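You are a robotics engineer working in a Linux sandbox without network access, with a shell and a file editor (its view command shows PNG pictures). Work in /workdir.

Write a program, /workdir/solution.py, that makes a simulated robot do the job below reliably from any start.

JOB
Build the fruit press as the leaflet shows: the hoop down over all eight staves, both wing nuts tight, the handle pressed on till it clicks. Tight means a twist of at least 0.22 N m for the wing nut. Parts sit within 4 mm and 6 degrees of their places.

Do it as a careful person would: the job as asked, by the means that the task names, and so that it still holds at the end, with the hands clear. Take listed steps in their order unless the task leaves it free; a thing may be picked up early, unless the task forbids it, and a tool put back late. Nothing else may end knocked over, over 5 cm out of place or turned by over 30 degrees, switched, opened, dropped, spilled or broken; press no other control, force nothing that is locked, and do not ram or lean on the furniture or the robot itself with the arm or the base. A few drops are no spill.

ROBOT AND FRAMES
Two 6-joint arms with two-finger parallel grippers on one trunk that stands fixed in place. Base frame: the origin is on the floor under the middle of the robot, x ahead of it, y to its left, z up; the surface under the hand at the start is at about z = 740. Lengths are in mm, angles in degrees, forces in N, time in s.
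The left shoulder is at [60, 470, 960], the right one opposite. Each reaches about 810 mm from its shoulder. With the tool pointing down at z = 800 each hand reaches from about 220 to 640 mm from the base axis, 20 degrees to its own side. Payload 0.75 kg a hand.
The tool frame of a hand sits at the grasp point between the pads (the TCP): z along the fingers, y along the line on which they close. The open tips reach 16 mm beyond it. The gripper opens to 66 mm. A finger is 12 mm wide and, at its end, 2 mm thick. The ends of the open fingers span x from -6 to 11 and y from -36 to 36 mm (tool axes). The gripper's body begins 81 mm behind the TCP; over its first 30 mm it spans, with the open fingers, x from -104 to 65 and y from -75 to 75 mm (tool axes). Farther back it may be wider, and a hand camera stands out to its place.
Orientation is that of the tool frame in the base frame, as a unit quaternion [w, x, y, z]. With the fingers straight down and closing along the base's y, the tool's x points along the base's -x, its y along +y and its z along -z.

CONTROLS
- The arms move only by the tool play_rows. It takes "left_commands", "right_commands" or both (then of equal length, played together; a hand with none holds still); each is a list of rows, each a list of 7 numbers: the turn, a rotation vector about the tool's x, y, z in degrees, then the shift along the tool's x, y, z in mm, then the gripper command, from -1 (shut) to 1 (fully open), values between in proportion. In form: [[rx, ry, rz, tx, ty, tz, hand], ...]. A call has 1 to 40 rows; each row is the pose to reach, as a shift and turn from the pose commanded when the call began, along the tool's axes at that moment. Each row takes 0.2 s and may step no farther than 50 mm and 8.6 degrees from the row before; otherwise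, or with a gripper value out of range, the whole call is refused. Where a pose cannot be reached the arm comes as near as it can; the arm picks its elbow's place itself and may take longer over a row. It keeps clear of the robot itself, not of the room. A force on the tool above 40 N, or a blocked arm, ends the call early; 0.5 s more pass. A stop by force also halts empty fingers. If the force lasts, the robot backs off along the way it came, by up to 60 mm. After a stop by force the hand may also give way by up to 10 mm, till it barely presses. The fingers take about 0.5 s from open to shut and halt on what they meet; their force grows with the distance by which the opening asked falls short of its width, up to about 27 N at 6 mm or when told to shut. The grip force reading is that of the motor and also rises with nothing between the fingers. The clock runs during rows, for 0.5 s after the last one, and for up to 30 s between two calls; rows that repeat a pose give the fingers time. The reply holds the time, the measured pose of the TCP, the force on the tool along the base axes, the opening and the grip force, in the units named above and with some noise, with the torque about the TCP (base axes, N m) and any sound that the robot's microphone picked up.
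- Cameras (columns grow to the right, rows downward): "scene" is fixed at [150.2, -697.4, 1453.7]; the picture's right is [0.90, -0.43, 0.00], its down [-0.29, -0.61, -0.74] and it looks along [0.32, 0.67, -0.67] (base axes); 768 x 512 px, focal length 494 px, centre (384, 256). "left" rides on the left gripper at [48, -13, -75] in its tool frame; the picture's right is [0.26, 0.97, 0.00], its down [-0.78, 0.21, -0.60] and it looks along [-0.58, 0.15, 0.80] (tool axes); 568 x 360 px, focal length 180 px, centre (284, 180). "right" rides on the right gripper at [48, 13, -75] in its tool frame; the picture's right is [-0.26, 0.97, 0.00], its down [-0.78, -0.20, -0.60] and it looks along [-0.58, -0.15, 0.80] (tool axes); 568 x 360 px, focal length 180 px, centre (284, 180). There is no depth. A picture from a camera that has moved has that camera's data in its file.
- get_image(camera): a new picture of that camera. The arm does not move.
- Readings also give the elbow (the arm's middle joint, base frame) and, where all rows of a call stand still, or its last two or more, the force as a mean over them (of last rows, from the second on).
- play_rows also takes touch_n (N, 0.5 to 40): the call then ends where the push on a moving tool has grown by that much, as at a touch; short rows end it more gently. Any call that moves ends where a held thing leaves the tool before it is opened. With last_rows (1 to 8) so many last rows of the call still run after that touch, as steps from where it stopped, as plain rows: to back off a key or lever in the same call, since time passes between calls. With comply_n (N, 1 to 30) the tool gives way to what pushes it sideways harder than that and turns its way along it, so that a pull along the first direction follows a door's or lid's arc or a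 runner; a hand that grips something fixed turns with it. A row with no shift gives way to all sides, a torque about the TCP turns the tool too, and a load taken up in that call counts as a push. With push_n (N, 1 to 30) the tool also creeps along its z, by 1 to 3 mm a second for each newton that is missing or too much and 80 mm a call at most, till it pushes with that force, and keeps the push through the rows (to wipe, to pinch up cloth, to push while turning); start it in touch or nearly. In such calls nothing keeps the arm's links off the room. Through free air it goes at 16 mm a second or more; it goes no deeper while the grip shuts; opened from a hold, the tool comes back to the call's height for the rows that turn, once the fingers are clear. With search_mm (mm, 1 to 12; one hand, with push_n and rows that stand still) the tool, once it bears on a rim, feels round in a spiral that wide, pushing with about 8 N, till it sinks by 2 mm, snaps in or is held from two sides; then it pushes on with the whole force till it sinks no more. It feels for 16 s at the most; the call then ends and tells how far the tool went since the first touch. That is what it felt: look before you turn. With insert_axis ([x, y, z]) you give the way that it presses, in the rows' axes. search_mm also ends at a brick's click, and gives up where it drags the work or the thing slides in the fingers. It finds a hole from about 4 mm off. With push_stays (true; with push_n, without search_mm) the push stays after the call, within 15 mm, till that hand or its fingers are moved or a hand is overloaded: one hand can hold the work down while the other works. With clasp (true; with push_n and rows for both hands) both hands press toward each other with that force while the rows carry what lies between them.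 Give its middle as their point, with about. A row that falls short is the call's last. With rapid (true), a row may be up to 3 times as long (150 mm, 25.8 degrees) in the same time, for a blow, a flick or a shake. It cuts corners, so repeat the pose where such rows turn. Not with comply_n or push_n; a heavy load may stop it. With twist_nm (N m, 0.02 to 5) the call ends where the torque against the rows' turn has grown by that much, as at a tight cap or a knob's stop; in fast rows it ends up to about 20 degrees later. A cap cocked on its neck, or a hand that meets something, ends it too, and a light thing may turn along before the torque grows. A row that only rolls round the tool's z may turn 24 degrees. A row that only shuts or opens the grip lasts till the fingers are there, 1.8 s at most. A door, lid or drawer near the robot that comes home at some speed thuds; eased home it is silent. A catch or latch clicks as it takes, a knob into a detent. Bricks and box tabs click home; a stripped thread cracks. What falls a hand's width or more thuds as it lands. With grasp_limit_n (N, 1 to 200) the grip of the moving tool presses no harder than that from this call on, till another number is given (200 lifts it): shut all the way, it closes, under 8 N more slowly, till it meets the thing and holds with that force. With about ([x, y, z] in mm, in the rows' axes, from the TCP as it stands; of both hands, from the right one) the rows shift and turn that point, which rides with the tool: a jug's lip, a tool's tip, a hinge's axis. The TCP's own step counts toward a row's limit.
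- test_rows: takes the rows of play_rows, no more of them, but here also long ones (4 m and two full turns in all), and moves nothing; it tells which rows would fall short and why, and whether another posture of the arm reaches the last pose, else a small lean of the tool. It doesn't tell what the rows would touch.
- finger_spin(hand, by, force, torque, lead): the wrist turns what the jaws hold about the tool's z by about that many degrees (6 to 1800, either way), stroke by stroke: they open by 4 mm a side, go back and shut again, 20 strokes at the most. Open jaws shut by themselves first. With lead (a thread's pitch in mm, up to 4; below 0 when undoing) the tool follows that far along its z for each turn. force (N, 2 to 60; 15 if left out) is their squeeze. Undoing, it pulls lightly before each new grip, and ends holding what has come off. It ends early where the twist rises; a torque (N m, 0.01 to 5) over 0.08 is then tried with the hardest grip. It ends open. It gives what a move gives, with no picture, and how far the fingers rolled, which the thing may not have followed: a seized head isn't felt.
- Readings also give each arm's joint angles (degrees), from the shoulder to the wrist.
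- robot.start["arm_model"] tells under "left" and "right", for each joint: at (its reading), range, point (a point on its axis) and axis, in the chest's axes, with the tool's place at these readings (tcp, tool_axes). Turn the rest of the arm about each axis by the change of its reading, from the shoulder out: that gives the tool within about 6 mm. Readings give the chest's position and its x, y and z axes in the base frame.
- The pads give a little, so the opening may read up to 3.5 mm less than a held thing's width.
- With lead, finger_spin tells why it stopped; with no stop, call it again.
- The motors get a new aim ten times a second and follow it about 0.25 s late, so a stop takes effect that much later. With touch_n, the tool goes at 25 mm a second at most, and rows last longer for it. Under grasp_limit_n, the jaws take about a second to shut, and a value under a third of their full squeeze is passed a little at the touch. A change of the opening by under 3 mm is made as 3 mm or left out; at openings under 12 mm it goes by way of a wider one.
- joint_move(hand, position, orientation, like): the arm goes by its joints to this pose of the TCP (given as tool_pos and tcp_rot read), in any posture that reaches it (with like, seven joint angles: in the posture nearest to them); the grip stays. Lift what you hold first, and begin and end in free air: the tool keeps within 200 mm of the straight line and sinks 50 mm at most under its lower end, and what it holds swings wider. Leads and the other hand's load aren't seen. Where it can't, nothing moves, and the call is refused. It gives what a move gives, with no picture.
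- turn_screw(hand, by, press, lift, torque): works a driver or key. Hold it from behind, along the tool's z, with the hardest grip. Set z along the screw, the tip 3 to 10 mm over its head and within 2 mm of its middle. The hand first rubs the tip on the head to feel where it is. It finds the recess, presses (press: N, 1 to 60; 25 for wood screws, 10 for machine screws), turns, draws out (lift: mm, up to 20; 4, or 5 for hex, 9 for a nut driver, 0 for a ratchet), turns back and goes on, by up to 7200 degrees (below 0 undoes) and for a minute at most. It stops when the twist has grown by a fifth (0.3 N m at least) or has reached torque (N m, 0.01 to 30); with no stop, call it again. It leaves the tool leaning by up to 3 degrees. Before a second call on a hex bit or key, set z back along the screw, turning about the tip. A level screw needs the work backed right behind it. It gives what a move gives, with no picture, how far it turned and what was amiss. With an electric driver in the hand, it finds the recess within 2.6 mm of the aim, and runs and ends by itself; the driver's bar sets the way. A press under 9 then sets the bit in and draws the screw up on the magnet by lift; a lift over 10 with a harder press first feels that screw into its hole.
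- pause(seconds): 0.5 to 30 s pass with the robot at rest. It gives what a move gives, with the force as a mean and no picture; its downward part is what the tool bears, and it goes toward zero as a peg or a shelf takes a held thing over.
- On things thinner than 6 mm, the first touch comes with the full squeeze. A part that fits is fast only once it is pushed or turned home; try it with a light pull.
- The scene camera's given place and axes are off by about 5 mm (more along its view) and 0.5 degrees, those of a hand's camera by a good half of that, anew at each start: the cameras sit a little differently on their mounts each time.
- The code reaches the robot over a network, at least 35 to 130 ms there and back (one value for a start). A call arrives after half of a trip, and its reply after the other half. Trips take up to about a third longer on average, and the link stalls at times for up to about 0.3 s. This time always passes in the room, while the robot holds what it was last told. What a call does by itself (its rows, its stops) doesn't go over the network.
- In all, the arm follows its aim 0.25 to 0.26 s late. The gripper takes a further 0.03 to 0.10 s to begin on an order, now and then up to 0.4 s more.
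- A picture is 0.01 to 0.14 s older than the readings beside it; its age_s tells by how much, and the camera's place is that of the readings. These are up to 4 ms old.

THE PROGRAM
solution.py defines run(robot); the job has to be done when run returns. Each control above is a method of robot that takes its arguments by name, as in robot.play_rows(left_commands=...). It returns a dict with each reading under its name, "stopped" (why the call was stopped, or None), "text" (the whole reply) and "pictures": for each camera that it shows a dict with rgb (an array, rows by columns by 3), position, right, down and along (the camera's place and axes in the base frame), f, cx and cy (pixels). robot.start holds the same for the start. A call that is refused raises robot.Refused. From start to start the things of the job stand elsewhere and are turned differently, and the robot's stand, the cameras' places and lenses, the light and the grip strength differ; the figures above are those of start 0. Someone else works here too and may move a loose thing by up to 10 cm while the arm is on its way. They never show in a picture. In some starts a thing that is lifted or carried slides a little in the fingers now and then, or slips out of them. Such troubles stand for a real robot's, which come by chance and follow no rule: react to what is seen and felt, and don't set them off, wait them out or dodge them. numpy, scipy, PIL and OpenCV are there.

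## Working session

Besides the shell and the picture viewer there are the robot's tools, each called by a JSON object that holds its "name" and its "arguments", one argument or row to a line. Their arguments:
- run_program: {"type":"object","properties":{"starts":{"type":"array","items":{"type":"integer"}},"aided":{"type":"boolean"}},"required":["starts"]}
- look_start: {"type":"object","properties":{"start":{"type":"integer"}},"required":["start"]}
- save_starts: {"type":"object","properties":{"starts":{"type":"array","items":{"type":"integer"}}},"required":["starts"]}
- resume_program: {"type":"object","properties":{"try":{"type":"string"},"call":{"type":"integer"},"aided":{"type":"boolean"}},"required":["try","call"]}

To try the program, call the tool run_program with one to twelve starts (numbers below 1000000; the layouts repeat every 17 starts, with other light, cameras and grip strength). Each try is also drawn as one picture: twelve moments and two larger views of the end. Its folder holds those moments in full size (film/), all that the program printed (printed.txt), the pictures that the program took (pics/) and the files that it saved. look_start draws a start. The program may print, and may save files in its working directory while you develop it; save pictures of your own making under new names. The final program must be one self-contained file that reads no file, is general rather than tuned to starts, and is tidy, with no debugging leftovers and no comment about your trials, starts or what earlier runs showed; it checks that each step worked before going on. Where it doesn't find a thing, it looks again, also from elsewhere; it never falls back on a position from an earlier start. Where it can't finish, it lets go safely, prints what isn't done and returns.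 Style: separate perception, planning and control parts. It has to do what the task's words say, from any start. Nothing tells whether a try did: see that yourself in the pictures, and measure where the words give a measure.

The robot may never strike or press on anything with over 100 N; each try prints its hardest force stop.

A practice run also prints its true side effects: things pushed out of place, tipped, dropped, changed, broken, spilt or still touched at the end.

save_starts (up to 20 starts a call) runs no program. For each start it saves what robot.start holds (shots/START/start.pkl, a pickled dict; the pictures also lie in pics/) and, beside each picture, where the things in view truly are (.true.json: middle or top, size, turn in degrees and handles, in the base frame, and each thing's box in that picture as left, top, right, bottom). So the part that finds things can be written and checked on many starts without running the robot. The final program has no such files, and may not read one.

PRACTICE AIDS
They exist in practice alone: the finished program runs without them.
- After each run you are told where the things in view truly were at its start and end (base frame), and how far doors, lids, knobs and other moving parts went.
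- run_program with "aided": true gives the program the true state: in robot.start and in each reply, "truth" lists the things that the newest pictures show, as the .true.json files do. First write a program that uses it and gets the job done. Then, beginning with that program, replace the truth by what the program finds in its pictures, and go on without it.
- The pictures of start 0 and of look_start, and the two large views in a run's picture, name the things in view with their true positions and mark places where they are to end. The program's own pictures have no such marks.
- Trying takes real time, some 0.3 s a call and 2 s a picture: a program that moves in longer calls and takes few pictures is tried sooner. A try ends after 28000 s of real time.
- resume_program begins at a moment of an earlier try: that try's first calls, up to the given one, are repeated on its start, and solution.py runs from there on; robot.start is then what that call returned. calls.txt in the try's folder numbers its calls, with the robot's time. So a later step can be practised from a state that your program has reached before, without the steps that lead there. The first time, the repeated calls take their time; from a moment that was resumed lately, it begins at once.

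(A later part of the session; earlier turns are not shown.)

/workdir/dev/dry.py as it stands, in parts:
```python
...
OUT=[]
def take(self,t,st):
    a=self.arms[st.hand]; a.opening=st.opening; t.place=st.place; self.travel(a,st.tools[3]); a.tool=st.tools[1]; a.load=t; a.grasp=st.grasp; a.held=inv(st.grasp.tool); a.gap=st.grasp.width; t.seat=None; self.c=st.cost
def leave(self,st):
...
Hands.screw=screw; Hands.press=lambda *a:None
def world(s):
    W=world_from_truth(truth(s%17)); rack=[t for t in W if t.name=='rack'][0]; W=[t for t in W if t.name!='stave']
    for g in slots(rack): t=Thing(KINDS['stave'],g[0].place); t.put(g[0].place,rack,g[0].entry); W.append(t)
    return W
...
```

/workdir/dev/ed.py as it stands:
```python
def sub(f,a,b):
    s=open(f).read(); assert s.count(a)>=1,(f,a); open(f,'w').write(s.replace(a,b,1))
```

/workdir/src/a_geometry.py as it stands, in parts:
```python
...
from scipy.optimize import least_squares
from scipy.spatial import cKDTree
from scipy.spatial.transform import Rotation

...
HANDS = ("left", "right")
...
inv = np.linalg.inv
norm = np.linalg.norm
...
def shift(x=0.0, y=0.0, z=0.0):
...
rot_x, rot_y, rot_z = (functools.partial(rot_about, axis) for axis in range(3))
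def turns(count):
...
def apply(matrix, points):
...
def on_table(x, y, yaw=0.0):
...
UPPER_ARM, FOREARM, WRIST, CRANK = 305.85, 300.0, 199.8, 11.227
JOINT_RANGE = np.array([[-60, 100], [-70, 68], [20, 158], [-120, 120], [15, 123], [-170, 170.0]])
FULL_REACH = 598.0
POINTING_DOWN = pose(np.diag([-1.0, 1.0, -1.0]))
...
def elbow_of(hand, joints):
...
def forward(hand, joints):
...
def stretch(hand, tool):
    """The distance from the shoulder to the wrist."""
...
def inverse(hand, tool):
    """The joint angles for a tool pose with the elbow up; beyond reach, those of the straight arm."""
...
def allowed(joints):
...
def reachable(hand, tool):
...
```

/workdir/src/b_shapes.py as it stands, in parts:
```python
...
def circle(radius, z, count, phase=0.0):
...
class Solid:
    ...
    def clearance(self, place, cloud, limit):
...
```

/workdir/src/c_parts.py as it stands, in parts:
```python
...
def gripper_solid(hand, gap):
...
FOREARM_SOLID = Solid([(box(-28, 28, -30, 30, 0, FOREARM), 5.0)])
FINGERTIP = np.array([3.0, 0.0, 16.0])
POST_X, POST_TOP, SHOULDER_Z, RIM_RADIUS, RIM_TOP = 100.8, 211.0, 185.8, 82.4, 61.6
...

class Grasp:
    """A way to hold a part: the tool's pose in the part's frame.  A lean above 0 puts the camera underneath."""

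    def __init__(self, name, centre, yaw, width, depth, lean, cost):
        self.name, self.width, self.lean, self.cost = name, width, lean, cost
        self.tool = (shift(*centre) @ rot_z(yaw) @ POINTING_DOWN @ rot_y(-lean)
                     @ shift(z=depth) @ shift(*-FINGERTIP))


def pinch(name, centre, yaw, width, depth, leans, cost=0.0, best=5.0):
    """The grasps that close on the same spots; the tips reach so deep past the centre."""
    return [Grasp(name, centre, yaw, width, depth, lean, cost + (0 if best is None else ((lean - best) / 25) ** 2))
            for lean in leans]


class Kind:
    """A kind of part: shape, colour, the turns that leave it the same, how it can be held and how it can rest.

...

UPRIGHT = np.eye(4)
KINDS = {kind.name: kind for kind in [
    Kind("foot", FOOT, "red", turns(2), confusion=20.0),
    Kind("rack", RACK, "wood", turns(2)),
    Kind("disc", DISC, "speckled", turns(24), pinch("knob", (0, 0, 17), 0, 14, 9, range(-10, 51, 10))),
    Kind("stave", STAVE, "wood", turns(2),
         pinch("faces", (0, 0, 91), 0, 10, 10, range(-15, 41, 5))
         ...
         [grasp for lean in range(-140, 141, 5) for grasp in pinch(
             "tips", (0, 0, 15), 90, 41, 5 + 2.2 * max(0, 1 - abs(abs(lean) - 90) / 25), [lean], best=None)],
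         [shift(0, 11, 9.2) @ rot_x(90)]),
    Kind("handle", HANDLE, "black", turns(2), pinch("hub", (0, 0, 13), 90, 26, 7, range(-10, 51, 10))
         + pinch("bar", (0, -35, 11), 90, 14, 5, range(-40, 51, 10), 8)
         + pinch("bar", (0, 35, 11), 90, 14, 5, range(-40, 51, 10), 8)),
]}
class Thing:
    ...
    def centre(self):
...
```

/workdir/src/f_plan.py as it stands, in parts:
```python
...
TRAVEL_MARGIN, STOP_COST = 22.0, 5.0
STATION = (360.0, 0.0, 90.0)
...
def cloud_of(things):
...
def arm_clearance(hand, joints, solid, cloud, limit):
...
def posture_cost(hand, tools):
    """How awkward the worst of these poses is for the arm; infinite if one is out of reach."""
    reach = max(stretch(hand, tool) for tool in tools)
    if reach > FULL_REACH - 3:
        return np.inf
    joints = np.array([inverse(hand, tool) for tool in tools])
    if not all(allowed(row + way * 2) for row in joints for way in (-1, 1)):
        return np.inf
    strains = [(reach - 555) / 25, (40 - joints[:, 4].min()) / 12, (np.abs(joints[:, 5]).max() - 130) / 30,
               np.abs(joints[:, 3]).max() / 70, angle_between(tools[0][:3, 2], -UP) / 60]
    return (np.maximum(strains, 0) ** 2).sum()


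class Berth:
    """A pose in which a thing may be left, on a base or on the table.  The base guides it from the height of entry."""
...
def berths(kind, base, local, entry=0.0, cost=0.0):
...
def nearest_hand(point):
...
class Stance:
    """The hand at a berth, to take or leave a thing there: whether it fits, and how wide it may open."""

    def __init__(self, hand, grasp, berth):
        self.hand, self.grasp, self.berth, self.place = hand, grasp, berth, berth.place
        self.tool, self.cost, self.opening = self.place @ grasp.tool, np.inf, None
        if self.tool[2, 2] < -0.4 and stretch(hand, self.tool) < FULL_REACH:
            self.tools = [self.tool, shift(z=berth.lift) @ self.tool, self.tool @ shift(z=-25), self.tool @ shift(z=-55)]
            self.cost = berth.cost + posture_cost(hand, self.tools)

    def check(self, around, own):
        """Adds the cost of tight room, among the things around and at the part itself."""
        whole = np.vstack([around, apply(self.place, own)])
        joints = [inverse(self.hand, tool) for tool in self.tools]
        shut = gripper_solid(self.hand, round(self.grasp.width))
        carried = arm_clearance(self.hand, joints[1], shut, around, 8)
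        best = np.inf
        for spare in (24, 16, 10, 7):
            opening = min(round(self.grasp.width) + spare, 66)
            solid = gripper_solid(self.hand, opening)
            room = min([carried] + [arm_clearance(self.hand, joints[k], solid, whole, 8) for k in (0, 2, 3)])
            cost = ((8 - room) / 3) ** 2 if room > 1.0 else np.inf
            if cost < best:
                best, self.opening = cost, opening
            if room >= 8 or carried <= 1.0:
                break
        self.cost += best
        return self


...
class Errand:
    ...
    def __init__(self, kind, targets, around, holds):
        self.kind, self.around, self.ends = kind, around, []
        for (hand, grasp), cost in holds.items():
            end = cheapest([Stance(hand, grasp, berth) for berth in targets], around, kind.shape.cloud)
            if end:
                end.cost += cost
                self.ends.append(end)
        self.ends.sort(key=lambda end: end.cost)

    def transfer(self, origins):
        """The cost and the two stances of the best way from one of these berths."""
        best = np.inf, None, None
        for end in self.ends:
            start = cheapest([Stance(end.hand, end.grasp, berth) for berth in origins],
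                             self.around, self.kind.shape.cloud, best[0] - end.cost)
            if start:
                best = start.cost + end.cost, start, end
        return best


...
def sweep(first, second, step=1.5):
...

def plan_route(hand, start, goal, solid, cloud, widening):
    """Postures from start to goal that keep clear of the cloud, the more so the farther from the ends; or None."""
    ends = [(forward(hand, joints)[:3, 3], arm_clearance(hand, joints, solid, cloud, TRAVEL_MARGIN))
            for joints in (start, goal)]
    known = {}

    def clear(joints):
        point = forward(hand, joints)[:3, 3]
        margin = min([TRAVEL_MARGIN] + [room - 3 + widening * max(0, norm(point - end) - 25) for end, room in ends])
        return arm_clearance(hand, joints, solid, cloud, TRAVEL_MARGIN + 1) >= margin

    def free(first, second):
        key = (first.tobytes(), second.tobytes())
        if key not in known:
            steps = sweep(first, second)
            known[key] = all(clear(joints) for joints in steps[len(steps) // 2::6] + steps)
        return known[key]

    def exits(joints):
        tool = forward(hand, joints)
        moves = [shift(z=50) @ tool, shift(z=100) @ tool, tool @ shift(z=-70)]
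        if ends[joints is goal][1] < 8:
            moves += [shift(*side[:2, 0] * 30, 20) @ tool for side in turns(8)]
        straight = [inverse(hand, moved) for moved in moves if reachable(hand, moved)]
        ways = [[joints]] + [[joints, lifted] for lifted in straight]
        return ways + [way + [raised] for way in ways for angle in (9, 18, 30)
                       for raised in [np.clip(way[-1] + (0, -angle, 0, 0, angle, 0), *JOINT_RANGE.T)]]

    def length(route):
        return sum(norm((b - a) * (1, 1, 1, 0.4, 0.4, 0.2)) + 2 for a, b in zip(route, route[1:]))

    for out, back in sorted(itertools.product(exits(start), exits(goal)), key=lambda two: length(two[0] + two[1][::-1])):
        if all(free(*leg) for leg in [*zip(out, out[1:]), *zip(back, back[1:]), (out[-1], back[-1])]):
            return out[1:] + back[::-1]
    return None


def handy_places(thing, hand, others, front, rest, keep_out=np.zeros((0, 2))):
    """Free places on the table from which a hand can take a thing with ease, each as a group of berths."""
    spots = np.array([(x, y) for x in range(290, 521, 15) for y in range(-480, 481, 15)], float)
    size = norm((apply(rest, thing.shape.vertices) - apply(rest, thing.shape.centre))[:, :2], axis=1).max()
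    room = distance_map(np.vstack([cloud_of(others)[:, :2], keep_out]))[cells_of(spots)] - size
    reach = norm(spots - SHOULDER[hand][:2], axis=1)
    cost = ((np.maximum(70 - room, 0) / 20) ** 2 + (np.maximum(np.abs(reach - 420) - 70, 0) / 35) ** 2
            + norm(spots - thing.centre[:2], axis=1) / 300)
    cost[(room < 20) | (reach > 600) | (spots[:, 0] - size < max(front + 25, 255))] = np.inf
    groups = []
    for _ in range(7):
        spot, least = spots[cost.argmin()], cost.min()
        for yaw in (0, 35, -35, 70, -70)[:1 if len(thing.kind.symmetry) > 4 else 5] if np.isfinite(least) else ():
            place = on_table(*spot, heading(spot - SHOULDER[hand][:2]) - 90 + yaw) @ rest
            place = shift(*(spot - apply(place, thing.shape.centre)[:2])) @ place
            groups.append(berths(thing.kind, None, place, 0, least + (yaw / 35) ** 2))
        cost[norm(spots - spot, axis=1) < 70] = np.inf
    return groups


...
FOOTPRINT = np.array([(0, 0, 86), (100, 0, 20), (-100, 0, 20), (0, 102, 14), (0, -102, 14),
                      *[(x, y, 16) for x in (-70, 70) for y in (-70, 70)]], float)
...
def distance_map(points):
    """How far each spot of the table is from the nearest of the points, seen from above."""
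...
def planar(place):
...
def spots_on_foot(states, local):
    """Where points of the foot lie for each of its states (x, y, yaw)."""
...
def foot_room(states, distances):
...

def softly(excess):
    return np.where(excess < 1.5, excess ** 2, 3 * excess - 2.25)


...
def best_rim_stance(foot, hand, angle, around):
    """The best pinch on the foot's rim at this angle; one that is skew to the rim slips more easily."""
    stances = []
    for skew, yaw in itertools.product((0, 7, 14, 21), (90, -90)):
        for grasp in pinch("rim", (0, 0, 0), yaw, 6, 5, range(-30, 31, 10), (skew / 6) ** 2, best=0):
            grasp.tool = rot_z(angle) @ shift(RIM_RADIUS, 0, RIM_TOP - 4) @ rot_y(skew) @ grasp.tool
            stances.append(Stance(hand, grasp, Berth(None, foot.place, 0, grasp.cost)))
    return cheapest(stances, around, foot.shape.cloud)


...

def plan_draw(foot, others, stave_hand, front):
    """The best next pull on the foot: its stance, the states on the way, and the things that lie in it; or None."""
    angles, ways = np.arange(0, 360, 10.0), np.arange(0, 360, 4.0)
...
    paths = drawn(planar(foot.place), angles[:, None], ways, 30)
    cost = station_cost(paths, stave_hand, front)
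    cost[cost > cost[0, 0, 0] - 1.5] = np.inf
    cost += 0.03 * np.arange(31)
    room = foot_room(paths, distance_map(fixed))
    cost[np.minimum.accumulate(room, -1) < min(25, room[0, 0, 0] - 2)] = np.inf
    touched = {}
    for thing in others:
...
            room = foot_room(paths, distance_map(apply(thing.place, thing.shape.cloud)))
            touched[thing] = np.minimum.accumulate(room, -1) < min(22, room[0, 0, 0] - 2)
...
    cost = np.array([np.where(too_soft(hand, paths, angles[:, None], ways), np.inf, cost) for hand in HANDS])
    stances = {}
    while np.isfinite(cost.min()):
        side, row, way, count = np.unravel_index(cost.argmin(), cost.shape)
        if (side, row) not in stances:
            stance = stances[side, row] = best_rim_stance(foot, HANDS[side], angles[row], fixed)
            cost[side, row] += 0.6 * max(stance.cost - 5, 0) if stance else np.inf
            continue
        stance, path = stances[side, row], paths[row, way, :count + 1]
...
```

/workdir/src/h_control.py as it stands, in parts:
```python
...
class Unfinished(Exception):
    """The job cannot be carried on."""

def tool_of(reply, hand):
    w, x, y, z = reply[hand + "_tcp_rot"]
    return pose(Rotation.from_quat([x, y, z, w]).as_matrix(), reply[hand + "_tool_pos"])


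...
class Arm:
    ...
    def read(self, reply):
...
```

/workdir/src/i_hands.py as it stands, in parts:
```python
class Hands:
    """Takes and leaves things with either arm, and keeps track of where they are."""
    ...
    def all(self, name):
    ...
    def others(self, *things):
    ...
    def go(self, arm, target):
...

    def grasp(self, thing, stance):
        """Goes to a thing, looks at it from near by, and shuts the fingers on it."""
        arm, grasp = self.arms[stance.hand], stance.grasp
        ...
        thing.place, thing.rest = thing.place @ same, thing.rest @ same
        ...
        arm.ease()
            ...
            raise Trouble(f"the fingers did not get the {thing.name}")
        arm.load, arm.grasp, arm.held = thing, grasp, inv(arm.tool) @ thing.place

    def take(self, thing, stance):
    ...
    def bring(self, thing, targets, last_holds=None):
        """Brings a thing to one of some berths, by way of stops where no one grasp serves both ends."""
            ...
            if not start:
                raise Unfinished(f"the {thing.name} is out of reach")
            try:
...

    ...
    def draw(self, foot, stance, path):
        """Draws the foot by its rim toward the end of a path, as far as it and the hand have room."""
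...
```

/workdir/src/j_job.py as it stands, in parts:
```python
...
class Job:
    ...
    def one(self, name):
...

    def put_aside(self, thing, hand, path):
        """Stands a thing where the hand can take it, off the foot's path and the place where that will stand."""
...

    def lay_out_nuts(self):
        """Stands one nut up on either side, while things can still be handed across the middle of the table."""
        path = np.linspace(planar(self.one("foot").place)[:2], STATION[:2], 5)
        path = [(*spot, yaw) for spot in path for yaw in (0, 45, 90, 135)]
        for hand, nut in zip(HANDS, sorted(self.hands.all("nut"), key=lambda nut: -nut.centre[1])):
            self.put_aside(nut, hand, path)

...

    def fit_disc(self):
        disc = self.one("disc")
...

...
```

```bash
cd /workdir && python3 - <<'E'
import sys; sys.path.insert(0,'dev')
from ed import sub
sub('src/c_parts.py','''pinch("hub", (0, 0, 13), 90, 26, 7, range(-10, 51, 10))
''','''pinch("hub", (0, 0, 13), 90, 26, 7, range(-10, 51, 10))
         + [grasp for yaw in (68, 112) for grasp in pinch("hub", (0, 0, 15), yaw, 26, 5, range(-30, 51, 10), 2)]
''')
sub('src/j_job.py','''        path = np.linspace(planar(self.one("foot").place)[:2], STATION[:2], 5)
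        path = [(*spot, yaw) for spot in path for yaw in (0, 45, 90, 135)]
''','''        path = [(*spot, yaw) for y in (-70, 40) for yaw in (0, 45, 90, 135)
                for spot in np.linspace(planar(self.one("foot").place)[:2], (STATION[0], y), 4)]
''')
E
cd dev; (timeout 570 python3 dry.py 0 1 2 3 4 5 6 7 > /tmp/a.txt 2>&1 & timeout 570 python3 dry.py 8 9 10 11 12 13 14 15 16 > /tmp/b.txt 2>&1; wait); cat /tmp/a.txt /tmp/b.txt | grep -v "is built" | sed 's/stav://g'
```

```text
Stopped, because the nut is out of reach. Not done: laying out the nuts, drawing the foot near, the strainer disc, the staves, the hoop, the head, the wing nuts, the handle.
0  37
1 nut:rt95(1,15)@290,30 nut:lt-45(4,2)@395,405 nut:rt-95(1,14)@410,-180 nut:rt-45(4,3)@410,-480 draw:l[355, 40, -74] draw:l[349, 8, -66] disc:rk50(5,6) le20(0,0) lf10(0,0) lf5(0,0) le-10(0,1) lf20(0,1) lf15(0,0) lf5(0,0) lf5(0,0) hoop:rw0(0,0) head:rb20(0,1) nut:rt0(0,0) screw557 nut:lt0(0,0) screw502 hand:lh30(0,4) 75
2 nut:lt80(1,12)@515,330 nut:lt-40(4,1)@440,375 nut:rt-105(0,15)@440,-255 nut:rt-40(5,4)@470,-330 draw:r[360, -60, -74] draw:l[342, -25, -60] draw:r[358, -18, -62] disc:rk10(1,1) le25(0,1) lf15(0,0) lf10(0,0) lf5(0,2) lf30(1,2) lf25(0,1) lf5(0,0) lf0(0,0) hoop:rw0(0,0) head:rb10(0,1) nut:rt0(0,0) screw552 nut:lt0(0,0) screw524 hand:lh-30(0,7) 87
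3 nut:lt85(1,14)@470,360 nut:lt-45(4,2)@395,360 nut:rt-45(2,2)@440,-450 disc:rk0(1,2)@485,-240 draw:r[366, -50, -64] draw:l[356, -11, -55] disc:rk0(1,1) le25(0,1) lf10(0,0) lf10(0,0) le-10(0,2) lf25(0,2) lf20(0,1) lf0(0,0) lf5(0,0) hoop:rw0(0,0) head:rb20(0,1) nut:rt0(0,1) screw565 nut:lt0(0,0) screw519 hand:lh30(1,5) 72
Stopped, because the handle is out of reach. Not done: the handle.
4 nut:lt-125(1,13)@320,165 nut:lt-45(5,1)@410,420 nut:lt-110(1,17)@320,-60 nut:rt-45(4,6)@515,-420 draw:l[360, 53, -79] draw:l[362, -2, -91] disc:rk0(1,1) le20(0,1) lf20(1,1) le5(0,0) le0(0,0) lf5(0,5) rf10(0,0) lf10(0,0) lf10(0,0) lf5(0,0) hoop:rw10(0,0) head:rb20(0,0) nut:rt0(0,0) screw528 nut:lt0(0,0) screw533 100
Stopped, because the stave is out of reach. Not done: the staves, the hoop, the head, the wing nuts, the handle.
5 nut:lt-95(1,12)@320,45 nut:lt-45(4,1)@395,375 nut:rt-105(0,15)@395,-105 nut:rt45(3,5)@500,-300 disc:rk10(1,7)@335,-300 disc:rk10(1,7)@335,-300 disc:rk10(1,7)@335,-300 disc:rk10(1,7)@335,-300 disc:rk10(1,7)@335,-300 disc:rk10(1,7)@335,-300 disc:rk10(1,7)@335,-300 disc:rk10(1,7)@335,-300 disc:rk10(1,7)@335,-300 disc:rk10(1,7)@335,-300 disc:rk30(2,4) rf40(2,3) 63
6 nut:lt-100(1,13)@500,390 nut:lt-45(4,2)@410,465 nut:rt80(1,14)@515,-315 nut:rt-40(4,3)@290,-225 disc:rk0(1,2)@515,-285 draw:r[360, -84, 122] draw:r[356, -29, 116] disc:rk0(1,1) le25(0,1) lf15(0,0) lf15(0,0) lf5(0,2) lf30(1,3) lf25(0,2) lf5(0,0) lf-5(0,0) hoop:rw10(0,0) head:rb10(0,0) nut:lt0(0,0) screw532 nut:rt0(0,0) screw541 hand:lh50(2,9) 88
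Stopped, because the nut is out of reach. Not done: laying out the nuts, drawing the foot near, the strainer disc, the staves, the hoop, the head, the wing nuts, the handle.
7  40
8 nut:lt-105(1,13)@290,30 nut:lt-45(4,2)@395,375 nut:rt45(3,4)@410,-315 draw:r[348, -79, 147] draw:r[354, -34, 121] disc:rk10(1,1) le30(0,1) lf15(0,0) lf15(0,0) lf35(1,2) lf30(0,2) lf30(1,2) lf-5(0,0) le20(0,6) lf5(0,0) hoop:rw10(0,0) head:rb10(0,0) nut:lt0(0,0) screw535 nut:rt0(0,0) screw544 hand:lh50(2,8) 70
Trying again: there is no clear way.
9 nut:lt-45(2,2)@395,375 nut:rt-95(1,16)@290,-30 nut:rt45(3,6)@515,-360 disc:rk0(1,3)@350,-285 draw:r[361, -88, -60] draw:r[360, -19, -71] disc:rk0(1,1) le30(1,1) lf20(1,0) lf10(0,0) le5(0,2) lf35(1,1) rf5(0,0) lf20(0,1) lf5(0,0) lf0(0,0) hoop:rw0(0,0) head:rb20(0,1) nut:rt0(0,0) screw539 nut:lt0(0,0) screw529 hand:lh30(4,5) 68
10 nut:lt-40(2,0)@410,375 nut:rt50(1,5)@440,-465 disc:rk0(1,3)@485,-255 draw:r[362, -72, -69] draw:r[366, -2, -81] disc:rk0(1,1) le25(1,1) lf15(0,0) lf10(0,0) le5(0,1) lf5(0,5) rf10(0,0) lf15(0,0) lf5(0,0) lf5(0,0) hoop:rw0(0,0) head:rb20(0,0) nut:rt0(0,0) screw540 nut:lt0(0,0) screw526 hand:lh-20(0,4) 65
Stopped, because the stave is out of reach. Not done: the staves, the hoop, the head, the wing nuts, the handle.
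11 nut:lt-50(6,6)@410,450 nut:rt80(1,16)@440,-180 nut:rt-40(4,5)@380,-240 disc:rk0(1,6)@470,-240 disc:rk0(1,6)@470,-240 disc:rk0(1,6)@470,-240 disc:rk0(1,6)@470,-240 disc:rk0(1,6)@470,-240 disc:rk0(1,6)@470,-240 disc:rk0(1,6)@470,-240 disc:rk0(1,6)@470,-240 disc:rk0(1,6)@470,-240 disc:rk0(1,6)@470,-240 disc:rk50(2,8) le25(0,10) rf35(2,2) lf40(1,3) lf35(1,2) le25(0,1) 60
12 nut:lt-85(1,12)@320,60 nut:lt-45(4,2)@410,465 nut:rt-95(1,12)@290,-30 nut:rt-40(4,2)@320,-270 disc:rk0(1,2)@485,-300 draw:r[371, -106, 136] draw:r[371, -10, 115] disc:rk0(1,1) le25(0,1) lf15(0,0) lf10(0,0) lf35(1,2) lf30(0,3) lf25(0,1) lf5(0,0) le30(1,7) lf0(0,0) hoop:rw0(0,0) head:rb20(0,1) nut:lt0(0,0) screw526 nut:rt0(0,1) screw561 hand:lh30(1,5) 83
13 nut:lt-50(2,7)@395,360 nut:rt45(4,5)@515,-270 disc:rk0(1,4)@515,-480 draw:r[371, -98, -56] draw:r[367, 3, -64] disc:rk10(1,1) le20(0,1) lf15(0,0) lf10(0,0) le-10(1,1) lf25(0,2) lf20(0,1) lf5(0,0) lf0(0,0) hoop:rw0(0,0) head:rb20(1,1) nut:rt0(0,1) screw568 nut:lt0(0,0) screw514 hand:lb40(3,24)@440,465 hand:lh30(1,4) 53
Stopped, because the handle is out of reach. Not done: the handle.
14 nut:rt55(1,9)@290,195 nut:rt-105(0,13)@485,-270 nut:rt-40(4,2)@410,-270 disc:rk0(1,2)@320,-210 draw:l[414, -3, 75] draw:r[360, -29, 102] disc:rk0(1,1) le25(0,1) lf20(0,1) lf10(0,0) le0(0,1) lf0(0,5) rf5(0,0) lf20(0,1) lf10(0,0) lf0(0,0) hoop:rw10(0,0) head:rb10(0,0) nut:lt0(0,0) screw540 nut:rt0(0,0) screw522 78
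Stopped, because the disc is out of reach. Not done: drawing the foot near, the strainer disc, the staves, the hoop, the head, the wing nuts, the handle.
15 nut:rt55(3,9)@290,30 nut:lt0(0,1)@515,330 nut:rt-40(2,5)@500,-300 25
16 nut:lt-100(1,12)@350,90 nut:lt-45(4,1)@290,225 nut:rt-50(2,9)@350,-330 draw:l[357, 58, -80] draw:l[362, 5, -69] disc:rk10(1,1) le25(0,1) le20(0,1) le10(0,0) le5(0,2) lf25(0,2) lf15(0,1) lf5(0,0) lf5(0,0) hoop:rw0(0,0) head:rb20(0,1) nut:rt0(0,1) screw559 nut:lt0(0,0) screw512 hand:lh30(1,4) 62
```

```bash
cd /workdir && python3 - <<'E'
import sys; sys.path.insert(0,'dev')
from ed import sub
f='src/c_parts.py'
sub(f,'''    """A way to hold a part: the tool's pose in the part's frame.  A lean above 0 puts the camera underneath."""

    def __init__(self, name, centre, yaw, width, depth, lean, cost):
        self.name, self.width, self.lean, self.cost = name, width, lean, cost
        self.tool = (shift(*centre) @ rot_z(yaw) @ POINTING_DOWN @ rot_y(-lean)
                     @ shift(z=depth) @ shift(*-FINGERTIP))


def pinch(name, centre, yaw, width, depth, leans, cost=0.0, best=5.0):
    """The grasps that close on the same spots; the tips reach so deep past the centre."""
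    return [Grasp(name, centre, yaw, width, depth, lean, cost + (0 if best is None else ((lean - best) / 25) ** 2))
            for lean in leans]
''','''    """A way to hold a part: the tool's pose in the part's frame.

    A lean above 0 puts the camera underneath.  Fingers that approach askew turn the part as they shut.
    """

    def __init__(self, name, centre, yaw, width, depth, lean, cost, skew):
        self.name, self.width, self.lean, self.cost, self.skew = name, width, lean, cost, skew
        self.tool, self.approach = (shift(*centre) @ rot_z(angle) @ POINTING_DOWN @ rot_y(-lean) @ shift(z=depth)
                                    @ shift(*-FINGERTIP) for angle in (yaw, yaw + skew))


def pinch(name, centre, yaw, width, depth, leans, cost=0.0, best=5.0, skew=0.0):
    """The grasps that close on the same spots; the tips reach so deep past the centre."""
    return [Grasp(name, centre, yaw, width, depth, lean, cost + (0 if best is None else ((lean - best) / 25) ** 2), skew)
            for lean in leans]
''')
sub(f,'''         + pinch("bar", (0, -35, 11), 90, 14, 5, range(-40, 51, 10), 8)
         + pinch("bar", (0, 35, 11), 90, 14, 5, range(-40, 51, 10), 8)),''','''         + [grasp for y in (-40, 40) for skew in (0, 25, -25, 45, -45)
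            for grasp in pinch("bar", (0, y, 12), 90, 14, 5, range(-40, 51, 10), 8 + abs(skew) / 10, skew=skew)]),''')
f='src/f_plan.py'
sub(f,'''    def __init__(self, hand, grasp, berth):
        self.hand, self.grasp, self.berth, self.place = hand, grasp, berth, berth.place
        self.tool, self.cost, self.opening = self.place @ grasp.tool, np.inf, None
''','''    def __init__(self, hand, grasp, berth, taking):
        self.hand, self.grasp, self.berth, self.place = hand, grasp, berth, berth.place
        self.tool, self.cost, self.opening = self.place @ (grasp.approach if taking else grasp.tool), np.inf, None
''')
sub(f,"Stance(hand, grasp, berth) for berth in targets","Stance(hand, grasp, berth, False) for berth in targets")
sub(f,"Stance(end.hand, end.grasp, berth) for","Stance(end.hand, end.grasp, berth, True) for")
sub(f,'''            grasp.tool = rot_z(angle) @ shift(RIM_RADIUS, 0, RIM_TOP - 4) @ rot_y(skew) @ grasp.tool
            stances.append(Stance(hand, grasp, Berth(None, foot.place, 0, grasp.cost)))''','''            grasp.tool = grasp.approach = rot_z(angle) @ shift(RIM_RADIUS, 0, RIM_TOP - 4) @ rot_y(skew) @ grasp.tool
            stances.append(Stance(hand, grasp, Berth(None, foot.place, 0, grasp.cost), True))''')
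sub(f,'''for x in range(290, 521, 15) for y in range(-480, 481, 15)]''','''for x in range(290, 561, 15) for y in range(-555, 511, 15)]''')
sub(f,'''def plan_draw(foot, others, stave_hand, front):''','''def plan_draw(foot, fixed, loose, stave_hand, front):''')
sub(f,'''    fixed = cloud_of([thing for thing in others if thing.name in ("rack", "stave")])
''','''    fixed = cloud_of(fixed)
''')
sub(f,'''    for thing in others:
        if thing.name not in ("rack", "stave"):
            room = foot_room(paths, distance_map(apply(thing.place, thing.shape.cloud)))
            touched[thing] = np.minimum.accumulate(room, -1) < min(22, room[0, 0, 0] - 2)
            cost += touched[thing] * {"nut": 0.0, "disc": 0.3}.get(thing.name, 4.0)
''','''    for thing in loose:
        room = foot_room(paths, distance_map(apply(thing.place, thing.shape.cloud)))
        touched[thing] = np.minimum.accumulate(room, -1) < min(22, room[0, 0, 0] - 2)
        cost += touched[thing] * {"nut": 0.3, "disc": 0.3}.get(thing.name, 4.0)
''')
sub(f,'''def softly(''','''def swept(states):
    """Points round all that the foot covers in these states, with some room to spare."""
    edge = np.vstack([circle(radius + 8, 0, 24)[:, :2] + (x, y) for x, y, radius in FOOTPRINT] + [(0, 0)])
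    return spots_on_foot(np.array(states), edge).reshape(-1, 2)


def softly(''')
f='src/i_hands.py'
s=open(f).read()
a=s.index('    def grasp('); b=s.index('    def take(')
s=s[:a]+s[a:b].replace('grasp.tool','grasp.approach').replace("inv(arm.tool) @ thing.place\n","inv(grasp.tool) if grasp.skew else inv(arm.tool) @ thing.place\n")+s[b:]
s=s.replace('raise Unfinished(f"the {thing.name} is out of reach")','raise OutOfReach(f"the {thing.name} cannot be brought to its place")')
open(f,'w').write(s)
sub('src/h_control.py','''def tool_of(''','''class OutOfReach(Unfinished):
    """No hand can bring a thing where it should go."""


def tool_of(''')
f='src/j_job.py'
s=open(f).read()
a=s.index('    def put_aside('); b=s.index('    def fit_disc(')
s=s[:a]+'''    def put_aside(self, thing, sides, path):
        """Stands a thing off the foot's path, where one of these hands can take it; tells whether that could be done."""
        hands = self.hands
        places = [berth for hand in sides for group in handy_places(
            thing, hand, hands.others(thing), hands.front, UPRIGHT, swept(path)) for berth in group]
        try:
            hands.bring(thing, places)
        except OutOfReach:
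            return False
        return True

    def lay_out_nuts(self):
        """Stands one nut up on either side, while things can still be handed across the middle of the table."""
        path = [(*spot, yaw) for y in (-60, 40) for yaw in (60, 90, 120)
                for spot in np.linspace(planar(self.one("foot").place)[:2], (STATION[0], y), 5)]
        for hand, nut in zip(HANDS, sorted(self.hands.all("nut"), key=lambda nut: -nut.centre[1])):
            self.put_aside(nut, [hand], path)

    def draw_foot(self):
        """Draws the foot to where both its posts can be reached from above."""
        hands, foot, rack = self.hands, self.one("foot"), self.one("rack")
        fixed = [rack, *hands.all("stave")]
        for _ in range(10):
            plan = plan_draw(foot, fixed, hands.others(foot, *fixed), nearest_hand(rack.centre), hands.front)
            if not plan:
                return
            stance, path, in_the_way = plan
            for thing in in_the_way:
                sides = [nearest_hand(thing.centre)] if thing.name == "nut" else HANDS
                if not self.put_aside(thing, sides, [*path, STATION]):
                    fixed.append(thing)
            if not in_the_way:
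                hands.draw(foot, stance, path)

'''+s[b:]
open(f,'w').write(s)
sub('dev/dry.py',"a.tool=st.tools[1]; a.load=t;","a.tool=st.tools[1]; a.load=t; OUT.append(f'skew{st.grasp.skew}') if st.grasp.skew else 0;")
E
cd dev; (timeout 570 python3 dry.py 0 4 5 7 > /tmp/a.txt 2>&1 & timeout 570 python3 dry.py 9 11 14 15 > /tmp/b.txt 2>&1; wait); cat /tmp/a.txt /tmp/b.txt | grep -v "is built" | sed 's/stav://g'
```

```text
0 nut:rt85(1,14)@455,-210 nut:rt-45(4,2)@410,-525 disc:rk0(1,2)@545,-465 draw:l[375, 31, 105] draw:r[356, -5, 108] disc:rk0(1,1) le25(0,1) le20(0,1) le10(0,1) le5(0,1) lf30(0,3) lf20(0,1) lf5(0,0) lf5(0,0) hoop:rw0(0,0) head:rb20(0,1) nut:lt55(5,9)@395,375 nut:lt0(0,0) screw517 nut:rt0(0,0) screw545 hand:lh-30(1,5) 107
Stopped, because the handle cannot be brought to its place. Not done: the handle.
4 nut:lt-125(1,13)@320,165 nut:lt-45(5,1)@410,420 nut:lt-110(1,15)@320,-60 nut:rt-40(5,3)@440,-555 draw:l[360, 53, -79] draw:l[362, -2, -91] disc:rk0(1,1) le20(0,1) lf20(1,1) le5(0,0) le0(0,0) lf5(0,5) rf10(0,0) lf10(0,0) lf10(0,0) lf5(0,0) hoop:rw10(0,0) head:rb20(0,0) nut:rt0(0,0) screw528 nut:lt0(0,0) screw533 115
Trying again: there is no clear way.
5 nut:lt-95(1,12)@320,45 nut:lt-45(4,1)@395,375 nut:rt-105(0,15)@320,-60 nut:rt-40(4,5)@440,-555 disc:rk0(1,2)@560,-555 draw:r[389, -145, -48] draw:r[377, -41, -77] draw:l[361, -33, -82] draw:r[373, -29, -90] disc:rk0(1,1) le30(1,2) lf30(1,1) le20(0,1) le0(0,0) lf20(0,2) lf20(0,6) rf5(0,0) lf20(0,1) lf10(0,0) lf0(0,0) hoop:rw0(0,0) head:rb10(0,0) nut:rt0(0,0) screw517 nut:lt0(0,0) screw557 skew45 hand:lb30(6,16) 108
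Stopped, because the nut cannot be brought to its place. Not done: the wing nuts, the handle.
7 draw:r[388, -77, -70] draw:l[361, -15, -94] draw:r[364, 3, -91] disc:rk10(1,1) le20(0,1) le30(1,1) le20(0,1) le5(0,0) lf15(0,5) rf10(0,0) lf10(0,0) lf5(0,0) lf5(0,0) hoop:rw0(0,0) head:rb20(0,1) 167
Trying again: there is no clear way.
9 nut:lt-45(2,2)@410,390 nut:rt-95(1,15)@290,-30 nut:rt-40(4,5)@425,-555 disc:rk0(1,2)@560,-495 draw:r[361, -88, -60] draw:r[360, -19, -71] disc:rk0(1,1) le30(1,1) lf20(1,0) lf10(0,0) le5(0,2) lf35(1,1) rf5(0,0) lf20(0,1) lf5(0,0) lf0(0,0) hoop:rw0(0,0) head:rb20(0,1) nut:rt0(0,0) screw539 nut:lt0(0,0) screw529 hand:lh30(4,5) 75
11 nut:lt-50(6,6)@410,450 nut:rt80(1,14)@440,-180 nut:rt-40(4,2)@410,-525 disc:rk0(1,6)@455,-270 draw:r[355, -85, -15] draw:r[365, 0, -55] disc:rk10(1,1) le20(0,1) lf10(0,0) lf10(0,0) le-10(0,1) lf25(0,1) lf25(0,1) lf0(0,0) lf5(0,0) hoop:rw0(0,0) head:rb20(0,1) nut:rt0(0,2) screw579 nut:lt0(0,0) screw514 hand:lh30(1,5) 63
14 nut:rt50(1,8)@290,75 nut:lt-5(0,1)@395,375 nut:rt-105(0,13)@485,-270 nut:rt-45(4,2)@380,-555 disc:rk0(1,2)@320,-225 draw:l[414, -3, 75] draw:r[360, -29, 102] disc:rk0(1,1) le25(0,1) lf20(0,1) lf10(0,0) le0(0,1) lf0(0,5) rf5(0,0) lf20(0,1) lf10(0,0) lf0(0,0) hoop:rw10(0,0) head:rb10(0,0) nut:lt0(0,0) screw540 nut:rt0(0,0) screw522 skew-45 hand:lb50(6,19) 98
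Trying again: there is no clear way.
15 nut:rt55(3,9)@290,30 nut:lt0(0,1)@530,345 nut:rt-45(2,3)@395,-555 disc:rk0(1,4)@470,-330 draw:r[353, -148, -66] draw:r[362, -42, -74] draw:l[352, -24, -72] disc:rk0(1,1) le25(0,1) lf15(0,0) lf10(0,0) le0(0,2) lf30(1,0) rf5(0,0) lf20(0,1) lf5(0,0) lf0(0,0) hoop:rw10(0,0) head:rb10(0,0) nut:rt0(0,0) screw530 nut:lt0(0,0) screw529 hand:lh-30(0,5) 77
```

```bash
cd /workdir && python3 - <<'E'
import sys; sys.path.insert(0,'dev')
from ed import sub
f='src/c_parts.py'
sub(f,'''def pinch(name, centre, yaw, width, depth, leans, cost=0.0, best=5.0, skew=0.0):''','''def pinch(name, centre, yaw, width, depth, leans, cost=0.0, best=5.0, skew=0.0, frame=UPRIGHT):''')
sub(f,'''    return [Grasp(name, centre, yaw, width, depth, lean, cost + (0 if best is None else ((lean - best) / 25) ** 2), skew)
            for lean in leans]
''','''    return [Grasp(name, frame @ shift(*centre) @ rot_z(yaw), width, depth, lean, skew,
                  cost + (0 if best is None else ((lean - best) / 25) ** 2)) for lean in leans]
''')
sub(f,'''    def __init__(self, name, centre, yaw, width, depth, lean, cost, skew):''','''    def __init__(self, name, frame, width, depth, lean, skew, cost):''')
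sub(f,'''(shift(*centre) @ rot_z(angle) @ POINTING_DOWN @ rot_y(-lean) @ shift(z=depth)
                                    @ shift(*-FINGERTIP) for angle in (yaw, yaw + skew))''','''(frame @ rot_z(angle) @ POINTING_DOWN @ rot_y(-lean) @ shift(z=depth)
                                    @ shift(*-FINGERTIP) for angle in (0, skew))''')
sub(f,'''UPRIGHT = np.eye(4)
KINDS''','KINDS')
sub(f,'''

class Grasp:''','''UPRIGHT, NUT_LYING = np.eye(4), shift(0, 11, 9.2) @ rot_x(90)


class Grasp:''')
sub(f,'''[lean], best=None)],
         [shift(0, 11, 9.2) @ rot_x(90)]),''','''[lean], best=None)]
         + [grasp for x, y, yaw, width in ((0, 2.5, 0, 17), (-4, -1.7, 45, 37), (4, -1.7, -45, 37)) for flip in (0, 180)
            for grasp in pinch("sides", (x, y, 9.2), yaw + flip, width, 5, (30, 40, 50), 8, None, frame=inv(NUT_LYING))],
         [NUT_LYING]),''')
sub('src/f_plan.py','''            + norm(spots - thing.centre[:2], axis=1) / 300)''','''            + norm(spots - thing.centre[:2], axis=1) / 300 + (np.maximum(np.abs(spots[:, 1]) - 450, 0) / 70) ** 2)''')
sub('dev/dry.py',"def world(s):","""_go=Hands.go
def go(self,arm,target):
    try: _go(self,arm,target)
    except Trouble:
        cl=cloud_of(self.others(arm.load)); sol=gripper_solid(arm.hand,round(arm.opening))
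        print('noway',arm.hand,arm.load and arm.load.name,OUT[-1],[(T[:3,3],inverse(arm.hand,T),sol.clearance(T,cl,30),arm_clearance(arm.hand,inverse(arm.hand,T),sol,cl,30)) for T in (arm.tool,target)]); raise
Hands.go=go
def world(s):""")
E
cd dev; cat > t_h.py <<'E'
__name__='x'; exec(open('dry.py').read())
W=[w for w in world(4) if w.name!='stave']; t=[t for t in W if t.name=='handle'][0]; W[0].place=on_table(362,-2,-91); around=cloud_of([w for w in W if w is not t])
for g in t.kind.grasps:
    for b in berths(t.kind,None,t.place):
        s=Stance('left',g,b,True)
        if s.cost<np.inf:
            j=inverse('left',s.tool); sol=gripper_solid('left',38)
            print(g.name,g.lean,g.skew,s.cost,s.check(around,t.shape.cloud).cost,[(sol.clearance(T,around,8),sol.clearance(T,apply(t.place,t.shape.cloud),8)) for T in s.tools[:1]], FOREARM_SOLID.clearance(elbow_of('left',j)@rot_y(j[2]-CRANK),around,8))
E
python3 t_h.py;  (timeout 570 python3 dry.py 7 > /tmp/a.txt 2>&1 & timeout 570 python3 dry.py 9 15 > /tmp/b.txt 2>&1; wait); cat /tmp/a.txt /tmp/b.txt | grep -v "is built" | sed 's/stav://g'
```

```text
bar 40 45 1.6186162879855008 inf [(-0.2529449462890625, 1.4218673706054688)] 8.0
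bar 50 45 2.728654521652377 inf [(-11.176647186279297, 1.3093280792236328)] 8.0
bar -40 45 1.4910259316500394 inf [(-4.6223602294921875, 1.4894676208496094)] 8.0
Stopped, because the nut cannot be brought to its place. Not done: the wing nuts, the handle.
7 nut:ls30(1,21)@320,60 nut:lt-45(4,2)@425,420 draw:l[374, 13, -88] disc:rk10(1,1) le20(0,1) le20(0,1) le10(0,0) le5(0,0) le30(1,12) lf10(0,5) rf10(0,0) lf10(0,0) lf5(0,0) lf5(0,0) hoop:rw0(0,0) head:rb30(0,1) 125
noway left stave le5(0,2) [(array([600.  , 195.98, 883.64]), array([ 16.45,  50.28,  50.98,  35.48,  71.38, -83.  ]), 30.0, 30.0), (array([409.94, -42.49, 923.44]), array([ 45.65,  51.94,  40.16,  33.66,  77.18, -74.95]), 25.292949676513672, 25.292949676513672)]
Trying again: there is no clear way.
9 nut:lt-45(2,2)@410,390 nut:rt-95(1,16)@290,-30 nut:rt45(3,5)@545,-420 disc:rk0(1,3)@425,-285 draw:r[361, -88, -60] draw:r[360, -19, -71] disc:rk0(1,1) le30(1,1) lf20(1,0) lf10(0,0) le5(0,2) lf35(1,1) rf5(0,0) lf20(0,1) lf5(0,0) lf0(0,0) hoop:rw0(0,0) head:rb20(0,1) nut:rt0(0,0) screw539 nut:lt0(0,0) screw529 hand:lh30(4,5) 78
noway left stave le0(0,2) [(array([460.16, 209.82, 883.7 ]), array([ 22.42,  21.95, 100.12,  35.9 ,  48.59, -83.58]), 21.022441864013672, 21.022441864013672), (array([401.16, -48.5 , 923.5 ]), array([ 48.03,  53.97,  34.45,  28.17,  80.98, -70.68]), 24.985984802246094, 24.985984802246094)]
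Trying again: there is no clear way.
15 nut:rt55(3,9)@290,30 nut:lt0(0,1)@530,345 nut:rt-40(2,5)@485,-315 disc:rk0(1,6)@395,-555 draw:r[353, -148, -66] draw:r[362, -42, -74] draw:l[352, -24, -72] disc:rk0(1,1) le25(0,1) lf15(0,0) lf10(0,0) le0(0,2) lf30(1,0) rf5(0,0) lf20(0,1) lf5(0,0) lf0(0,0) hoop:rw10(0,0) head:rb10(0,0) nut:rt0(0,0) screw530 nut:lt0(0,0) screw529 hand:lh-30(0,5) 81
```

```bash
cd /workdir && python3 - <<'E'
import sys; sys.path.insert(0,'dev')
from ed import sub
f='src/c_parts.py'
sub(f,'''pinch("bar", (0, y, 12), 90, 14, 5, range(-40, 51, 10), 8 + abs(skew) / 10, skew=skew)''','''pinch("bar", (0, y, 12), 90, 14, 5, FAR_LEANS, 8 + abs(skew) / 10, skew=skew)''')
sub(f,'''width, 5, (30, 40, 50), 8, None, frame=inv(NUT_LYING))]''','''width, 5, FAR_LEANS[3:], 8, None, frame=inv(NUT_LYING))]''')
sub(f,'KINDS = {kind','FAR_LEANS = (-45, -35, -20, 0, 20, 30, 35, 40, 45, 50, 55)\nKINDS = {kind')
f='src/f_plan.py'
sub(f,"        for spare in (24, 16, 10, 7):","        for spare in (36, 24) if self.grasp.skew else (24, 16, 10, 7):")
s=open(f).read()
a=s.index('    known = {}\n'); b=s.index('def handy_places')
s=s[:a]+'''
    def clear(joints):
        point = forward(hand, joints)[:3, 3]
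        margin = min([TRAVEL_MARGIN] + [room - 3 + widening * max(0, norm(point - end) - 25) for end, room in ends])
        return arm_clearance(hand, joints, solid, cloud, TRAVEL_MARGIN + 1) >= margin

    @functools.cache
    def free(first, second):
        steps = sweep(nodes[first], nodes[second])
        return all(clear(joints) for joints in steps[len(steps) // 2::6] + steps)

    nodes = [start, goal]
    for count in (0, 1, 150):
        nodes += [joints for end in (start, goal) for joints in postures_near(hand, end, count)
                  if allowed(joints) and joints[2] > CRANK + 15 and clear(joints)]
        lengths = norm((np.array(nodes)[:, None] - nodes) * (1, 1, 1, 0.4, 0.4, 0.2), axis=-1) + 2
        for _ in range(400):
            before, route = dijkstra(lengths, indices=1, return_predecessors=True)[1], [0]
            while before[route[-1]] >= 0:
                route.append(before[route[-1]])
            shut = next((leg for leg in zip(route, route[1:]) if not free(*sorted(leg))), None)
            if len(route) == 1:
                break
            if not shut:
                return [nodes[k] for k in route[1:]]
            lengths[shut] = lengths[shut[::-1]] = 0
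    return None


'''+s[b:]
s=s.replace('''def plan_route(''','''def postures_near(hand, joints, count):
    """Postures by which an arm may get away from this one: none, the plain ones, or so many chance ones."""
    if count != 1:
        return joints + np.random.default_rng(0).normal((0, -12, 5, 0, 0, 0), (8, 10, 15, 12, 15, 15), (count, 6))
    tool = forward(hand, joints)
    moves = [shift(z=50) @ tool, shift(z=100) @ tool, tool @ shift(z=-70)]
    moves += [shift(*side[:2, 0] * 30, 20) @ tool for side in turns(8)]
    straight = [inverse(hand, moved) for moved in moves if reachable(hand, moved)]
    return straight + [np.clip(posture + (0, -angle, 0, 0, angle, 0), *(JOINT_RANGE + (1, -1)).T)
                       for posture in [joints] + straight[:3] for angle in (9, 18, 30)]


def plan_route(''')
open(f,'w').write(s)
sub('src/a_geometry.py','from scipy.spatial import cKDTree\n','from scipy.sparse.csgraph import dijkstra\n')
E
grep -c cKDTree src/*.py | grep -v :0; cd dev; cat > t_h.py <<'E'
__name__='x'; exec(open('dry.py').read())
W=[w for w in world(7) if w.name not in('stave','head','hoop')]; t=max([t for t in W if t.name=='nut'],key=lambda t:t.centre[0]); W[0].place=on_table(362,-2,-91); around=cloud_of([w for w in W if w is not t])
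for g in t.kind.grasps:
    for b in berths(t.kind,None,t.place):
        s=Stance('right',g,b,True)
        if s.cost<np.inf or stretch('right',s.tool)<600:
            j=inverse('right',s.tool); sol=gripper_solid('right',int(g.width)+24)
            print(g.name,g.lean,g.width,j,s.cost,s.cost<np.inf and s.check(around,t.shape.cloud).cost,sol.clearance(s.tool,around,8),sol.clearance(s.tool,apply(t.place,t.shape.cloud),8))
E
python3 t_h.py
```

```text
sides 55 17 [ 38.29  76.96  31.92 -58.91  44.65  81.57] inf False 2.7251117258152817 2.7251117258152817
sides 40 37 [ 26.52  71.44  35.31  10.87  34.12 -16.32] inf False 5.5553298648204645 5.5553298648204645
sides 45 37 [ 26.3   68.09  44.73  17.34  23.56 -22.87] inf False 5.563246763185248 5.563246763185248
sides 50 37 [ 26.08  66.35  51.21  30.87  14.9  -36.42] inf False 5.62928396487996 5.62928396487996
sides 55 37 [ 25.88  65.61  55.96  65.2    9.12 -70.77] inf False 2.7251117258152817 2.7251117258152817
```

```bash
cd /workdir && python3 - <<'E'
import pickle
d=pickle.load(open('shots/7/start.pkl','rb'))
m=d['arm_model']['right']
print([j['range'] for j in m['joints']] if 'joints' in m else m)
print([l for l in d['text'].split('\n') if 'allow' in l or 'sound' in l]); print([k for k in d])
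E
cat runs/*/servo.txt | awk '{if($18>m)m=$18; if($12>a)a=$12} END{print "max q2 read",m,"aim",a}'
```

```text
{'at': [62.16, 26.69, 0.0, 55.54, 0.03, 99.12, 61.83], 'range': [[-175.0, 175.0], [-104.0, 70.0], [0.0, 0.0], [2.0, 178.0], [-175.0, 175.0], [-105.0, 126.0], [-175.0, 175.0]], 'point': [[60.0, -470.0, -48.1], [60.0, -470.0, 0.0], [60.0, -470.0, 0.0], [147.8, -303.8, 241.3], [240.3, -128.6, 268.3], [286.6, -41.0, 281.9], [285.4, -43.1, 177.1]], 'axis': [[0.0, 0.0, 1.0], [-0.8842, 0.467, 0.0], [0.0, 0.0, 0.0], [-0.8842, 0.467, 0.0], [0.4627, 0.8761, 0.1352], [-0.8843, 0.467, 0.0004], [-0.0114, -0.0206, -0.9997]], 'slides': [False, False, False, False, False, False, False], 'tcp': [284.4, -45.1, 82.2], 'tool_axes': [[-0.9999, -0.0048, 0.0107], [-0.0051, 0.9998, -0.0205], [-0.0106, -0.0206, -0.9997]]}
[]
['stopped', 'text', 't', 'left_tool_pos', 'left_tcp_rot', 'left_contact_force', 'left_wrist_torque', 'left_finger_gap', 'left_grip_force', 'left_joint angles', 'left_elbow', 'right_tool_pos', 'right_tcp_rot', 'right_contact_force', 'right_wrist_torque', 'right_finger_gap', 'right_grip_force', 'right_joint angles', 'right_elbow', 'chest position', 'chest axes', 'pictures', 'arm_model']
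max q2 read 62.325 aim 62.901
```

```bash
cd /workdir && python3 - <<'E'
import sys; sys.path.insert(0,'dev')
from ed import sub
sub('src/a_geometry.py','[-70, 68], [20, 158], [-120, 120], [15, 123]','[-70, 70], [20, 158], [-120, 120], [13, 123]')
sub('src/f_plan.py','allowed(row + way * 2)','allowed(row + way * 1.5)')
sub('src/f_plan.py','np.abs(joints[:, 3]).max() / 70, angle','np.abs(joints[:, 3]).max() / 70, (joints[:, 1].max() - 62) / 3, angle')
E
cd dev; (timeout 570 python3 dry.py 7 9 1 2 3 > /tmp/a.txt 2>&1 & timeout 570 python3 dry.py 4 15 6 8 10 > /tmp/b.txt 2>&1; wait); cat /tmp/a.txt /tmp/b.txt | grep -v "is built" | sed 's/stav://g'
```

```text
7 nut:ls0(0,20)@320,60 nut:lt-45(4,2)@425,420 nut:rs45(10,28)@560,-450 nut:rt-45(4,7)@320,-345 draw:l[374, 13, -88] disc:rk10(1,1) le20(0,1) le20(0,1) le10(0,0) le5(0,0) le30(1,12) lf10(0,5) rf10(0,0) lf10(0,0) lf5(0,0) lf5(0,0) hoop:rw0(0,0) head:rb30(0,1) nut:rt0(1,0) screw548 nut:lt0(0,0) screw526 hand:lh-20(2,3) 122
9 nut:lt-45(2,2)@410,390 nut:rt-95(1,16)@290,-30 nut:rt45(3,5)@545,-420 disc:rk0(1,3)@425,-285 draw:r[361, -88, -60] draw:r[360, -19, -71] disc:rk0(1,1) le30(1,1) lf20(1,0) lf10(0,0) le5(0,2) lf35(1,4) lf20(0,1) lf5(0,0) lf0(0,0) hoop:rw0(0,0) head:rb20(0,1) nut:rt0(0,0) screw539 nut:lt0(0,0) screw529 hand:lh30(4,5) 102
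1 nut:rt95(1,15)@290,30 nut:lt-45(4,2)@395,405 nut:rt-95(1,14)@410,-180 nut:rt-45(4,3)@395,-465 draw:l[355, 40, -74] draw:l[349, 8, -66] disc:rk40(7,5) le20(0,0) lf10(0,0) lf5(0,0) le-10(0,1) lf20(0,1) lf15(0,0) lf5(0,0) lf5(0,0) hoop:rw0(0,0) head:rb20(0,1) nut:rt0(0,0) screw557 nut:lt0(0,0) screw502 hand:lh30(0,4) 134
2 nut:lt80(1,12)@530,330 nut:lt-45(4,1)@380,390 nut:rt-105(0,15)@440,-255 nut:rt-45(4,4)@290,-240 draw:r[360, -60, -74] draw:l[342, -25, -60] draw:r[358, -18, -62] disc:rk10(1,1) le25(0,1) lf15(0,0) lf10(0,0) lf5(0,2) lf30(1,2) lf25(0,1) lf5(0,0) lf0(0,0) hoop:rw0(0,0) head:rb10(0,1) nut:rt0(0,0) screw552 nut:lt0(0,0) screw524 hand:lh-30(0,7) 141
4 nut:lt-125(1,13)@320,165 nut:lt-45(5,1)@410,420 nut:lt-110(1,17)@320,-60 nut:rt-45(4,5)@425,-540 draw:l[360, 53, -79] draw:l[362, -2, -91] disc:rk0(1,1) le20(0,1) lf20(1,1) le5(0,0) le0(0,0) lf5(0,5) rf10(0,0) lf10(0,0) lf10(0,0) lf5(0,0) hoop:rw10(0,0) head:rb20(0,0) nut:rt0(0,0) screw528 nut:lt0(0,0) screw533 skew45 hand:lb-35(7,16) 147
15 nut:rt55(3,9)@290,30 nut:lt0(0,1)@530,345 nut:rt-40(2,5)@485,-315 disc:rk0(1,6)@395,-555 draw:r[353, -148, -66] draw:r[362, -42, -74] draw:l[352, -24, -72] disc:rk0(1,1) le25(0,1) lf15(0,0) lf10(0,0) le0(0,2) lf30(1,4) lf20(0,1) lf5(0,0) lf0(0,0) hoop:rw10(0,0) head:rb10(0,0) nut:rt0(0,0) screw530 nut:lt0(0,0) screw529 hand:lh-30(0,5) 106
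6 nut:lt-100(1,13)@545,450 nut:lt-40(4,1)@425,390 nut:rt80(1,15)@515,-315 nut:rt-40(4,3)@305,-240 disc:rk0(1,2)@515,-300 draw:r[360, -84, 122] draw:r[356, -29, 116] disc:rk0(1,1) le25(0,1) lf15(0,0) lf15(0,0) lf5(0,2) lf30(1,3) lf25(0,2) lf5(0,0) lf-5(0,0) hoop:rw10(0,0) head:rb10(0,0) nut:lt0(0,0) screw532 nut:rt0(0,0) screw541 hand:lh50(2,9) 136
8 nut:lt-105(1,13)@290,30 nut:lt-45(4,2)@395,375 nut:rt45(3,4)@410,-315 draw:r[348, -79, 147] draw:r[354, -34, 121] disc:rk10(1,1) le30(0,1) lf15(0,0) lf15(0,0) lf35(1,2) lf30(0,2) lf30(1,2) lf-5(0,0) le20(0,6) lf5(0,0) hoop:rw10(0,0) head:rb10(0,0) nut:lt0(0,0) screw535 nut:rt0(0,0) screw544 hand:lh50(2,8) 105
```

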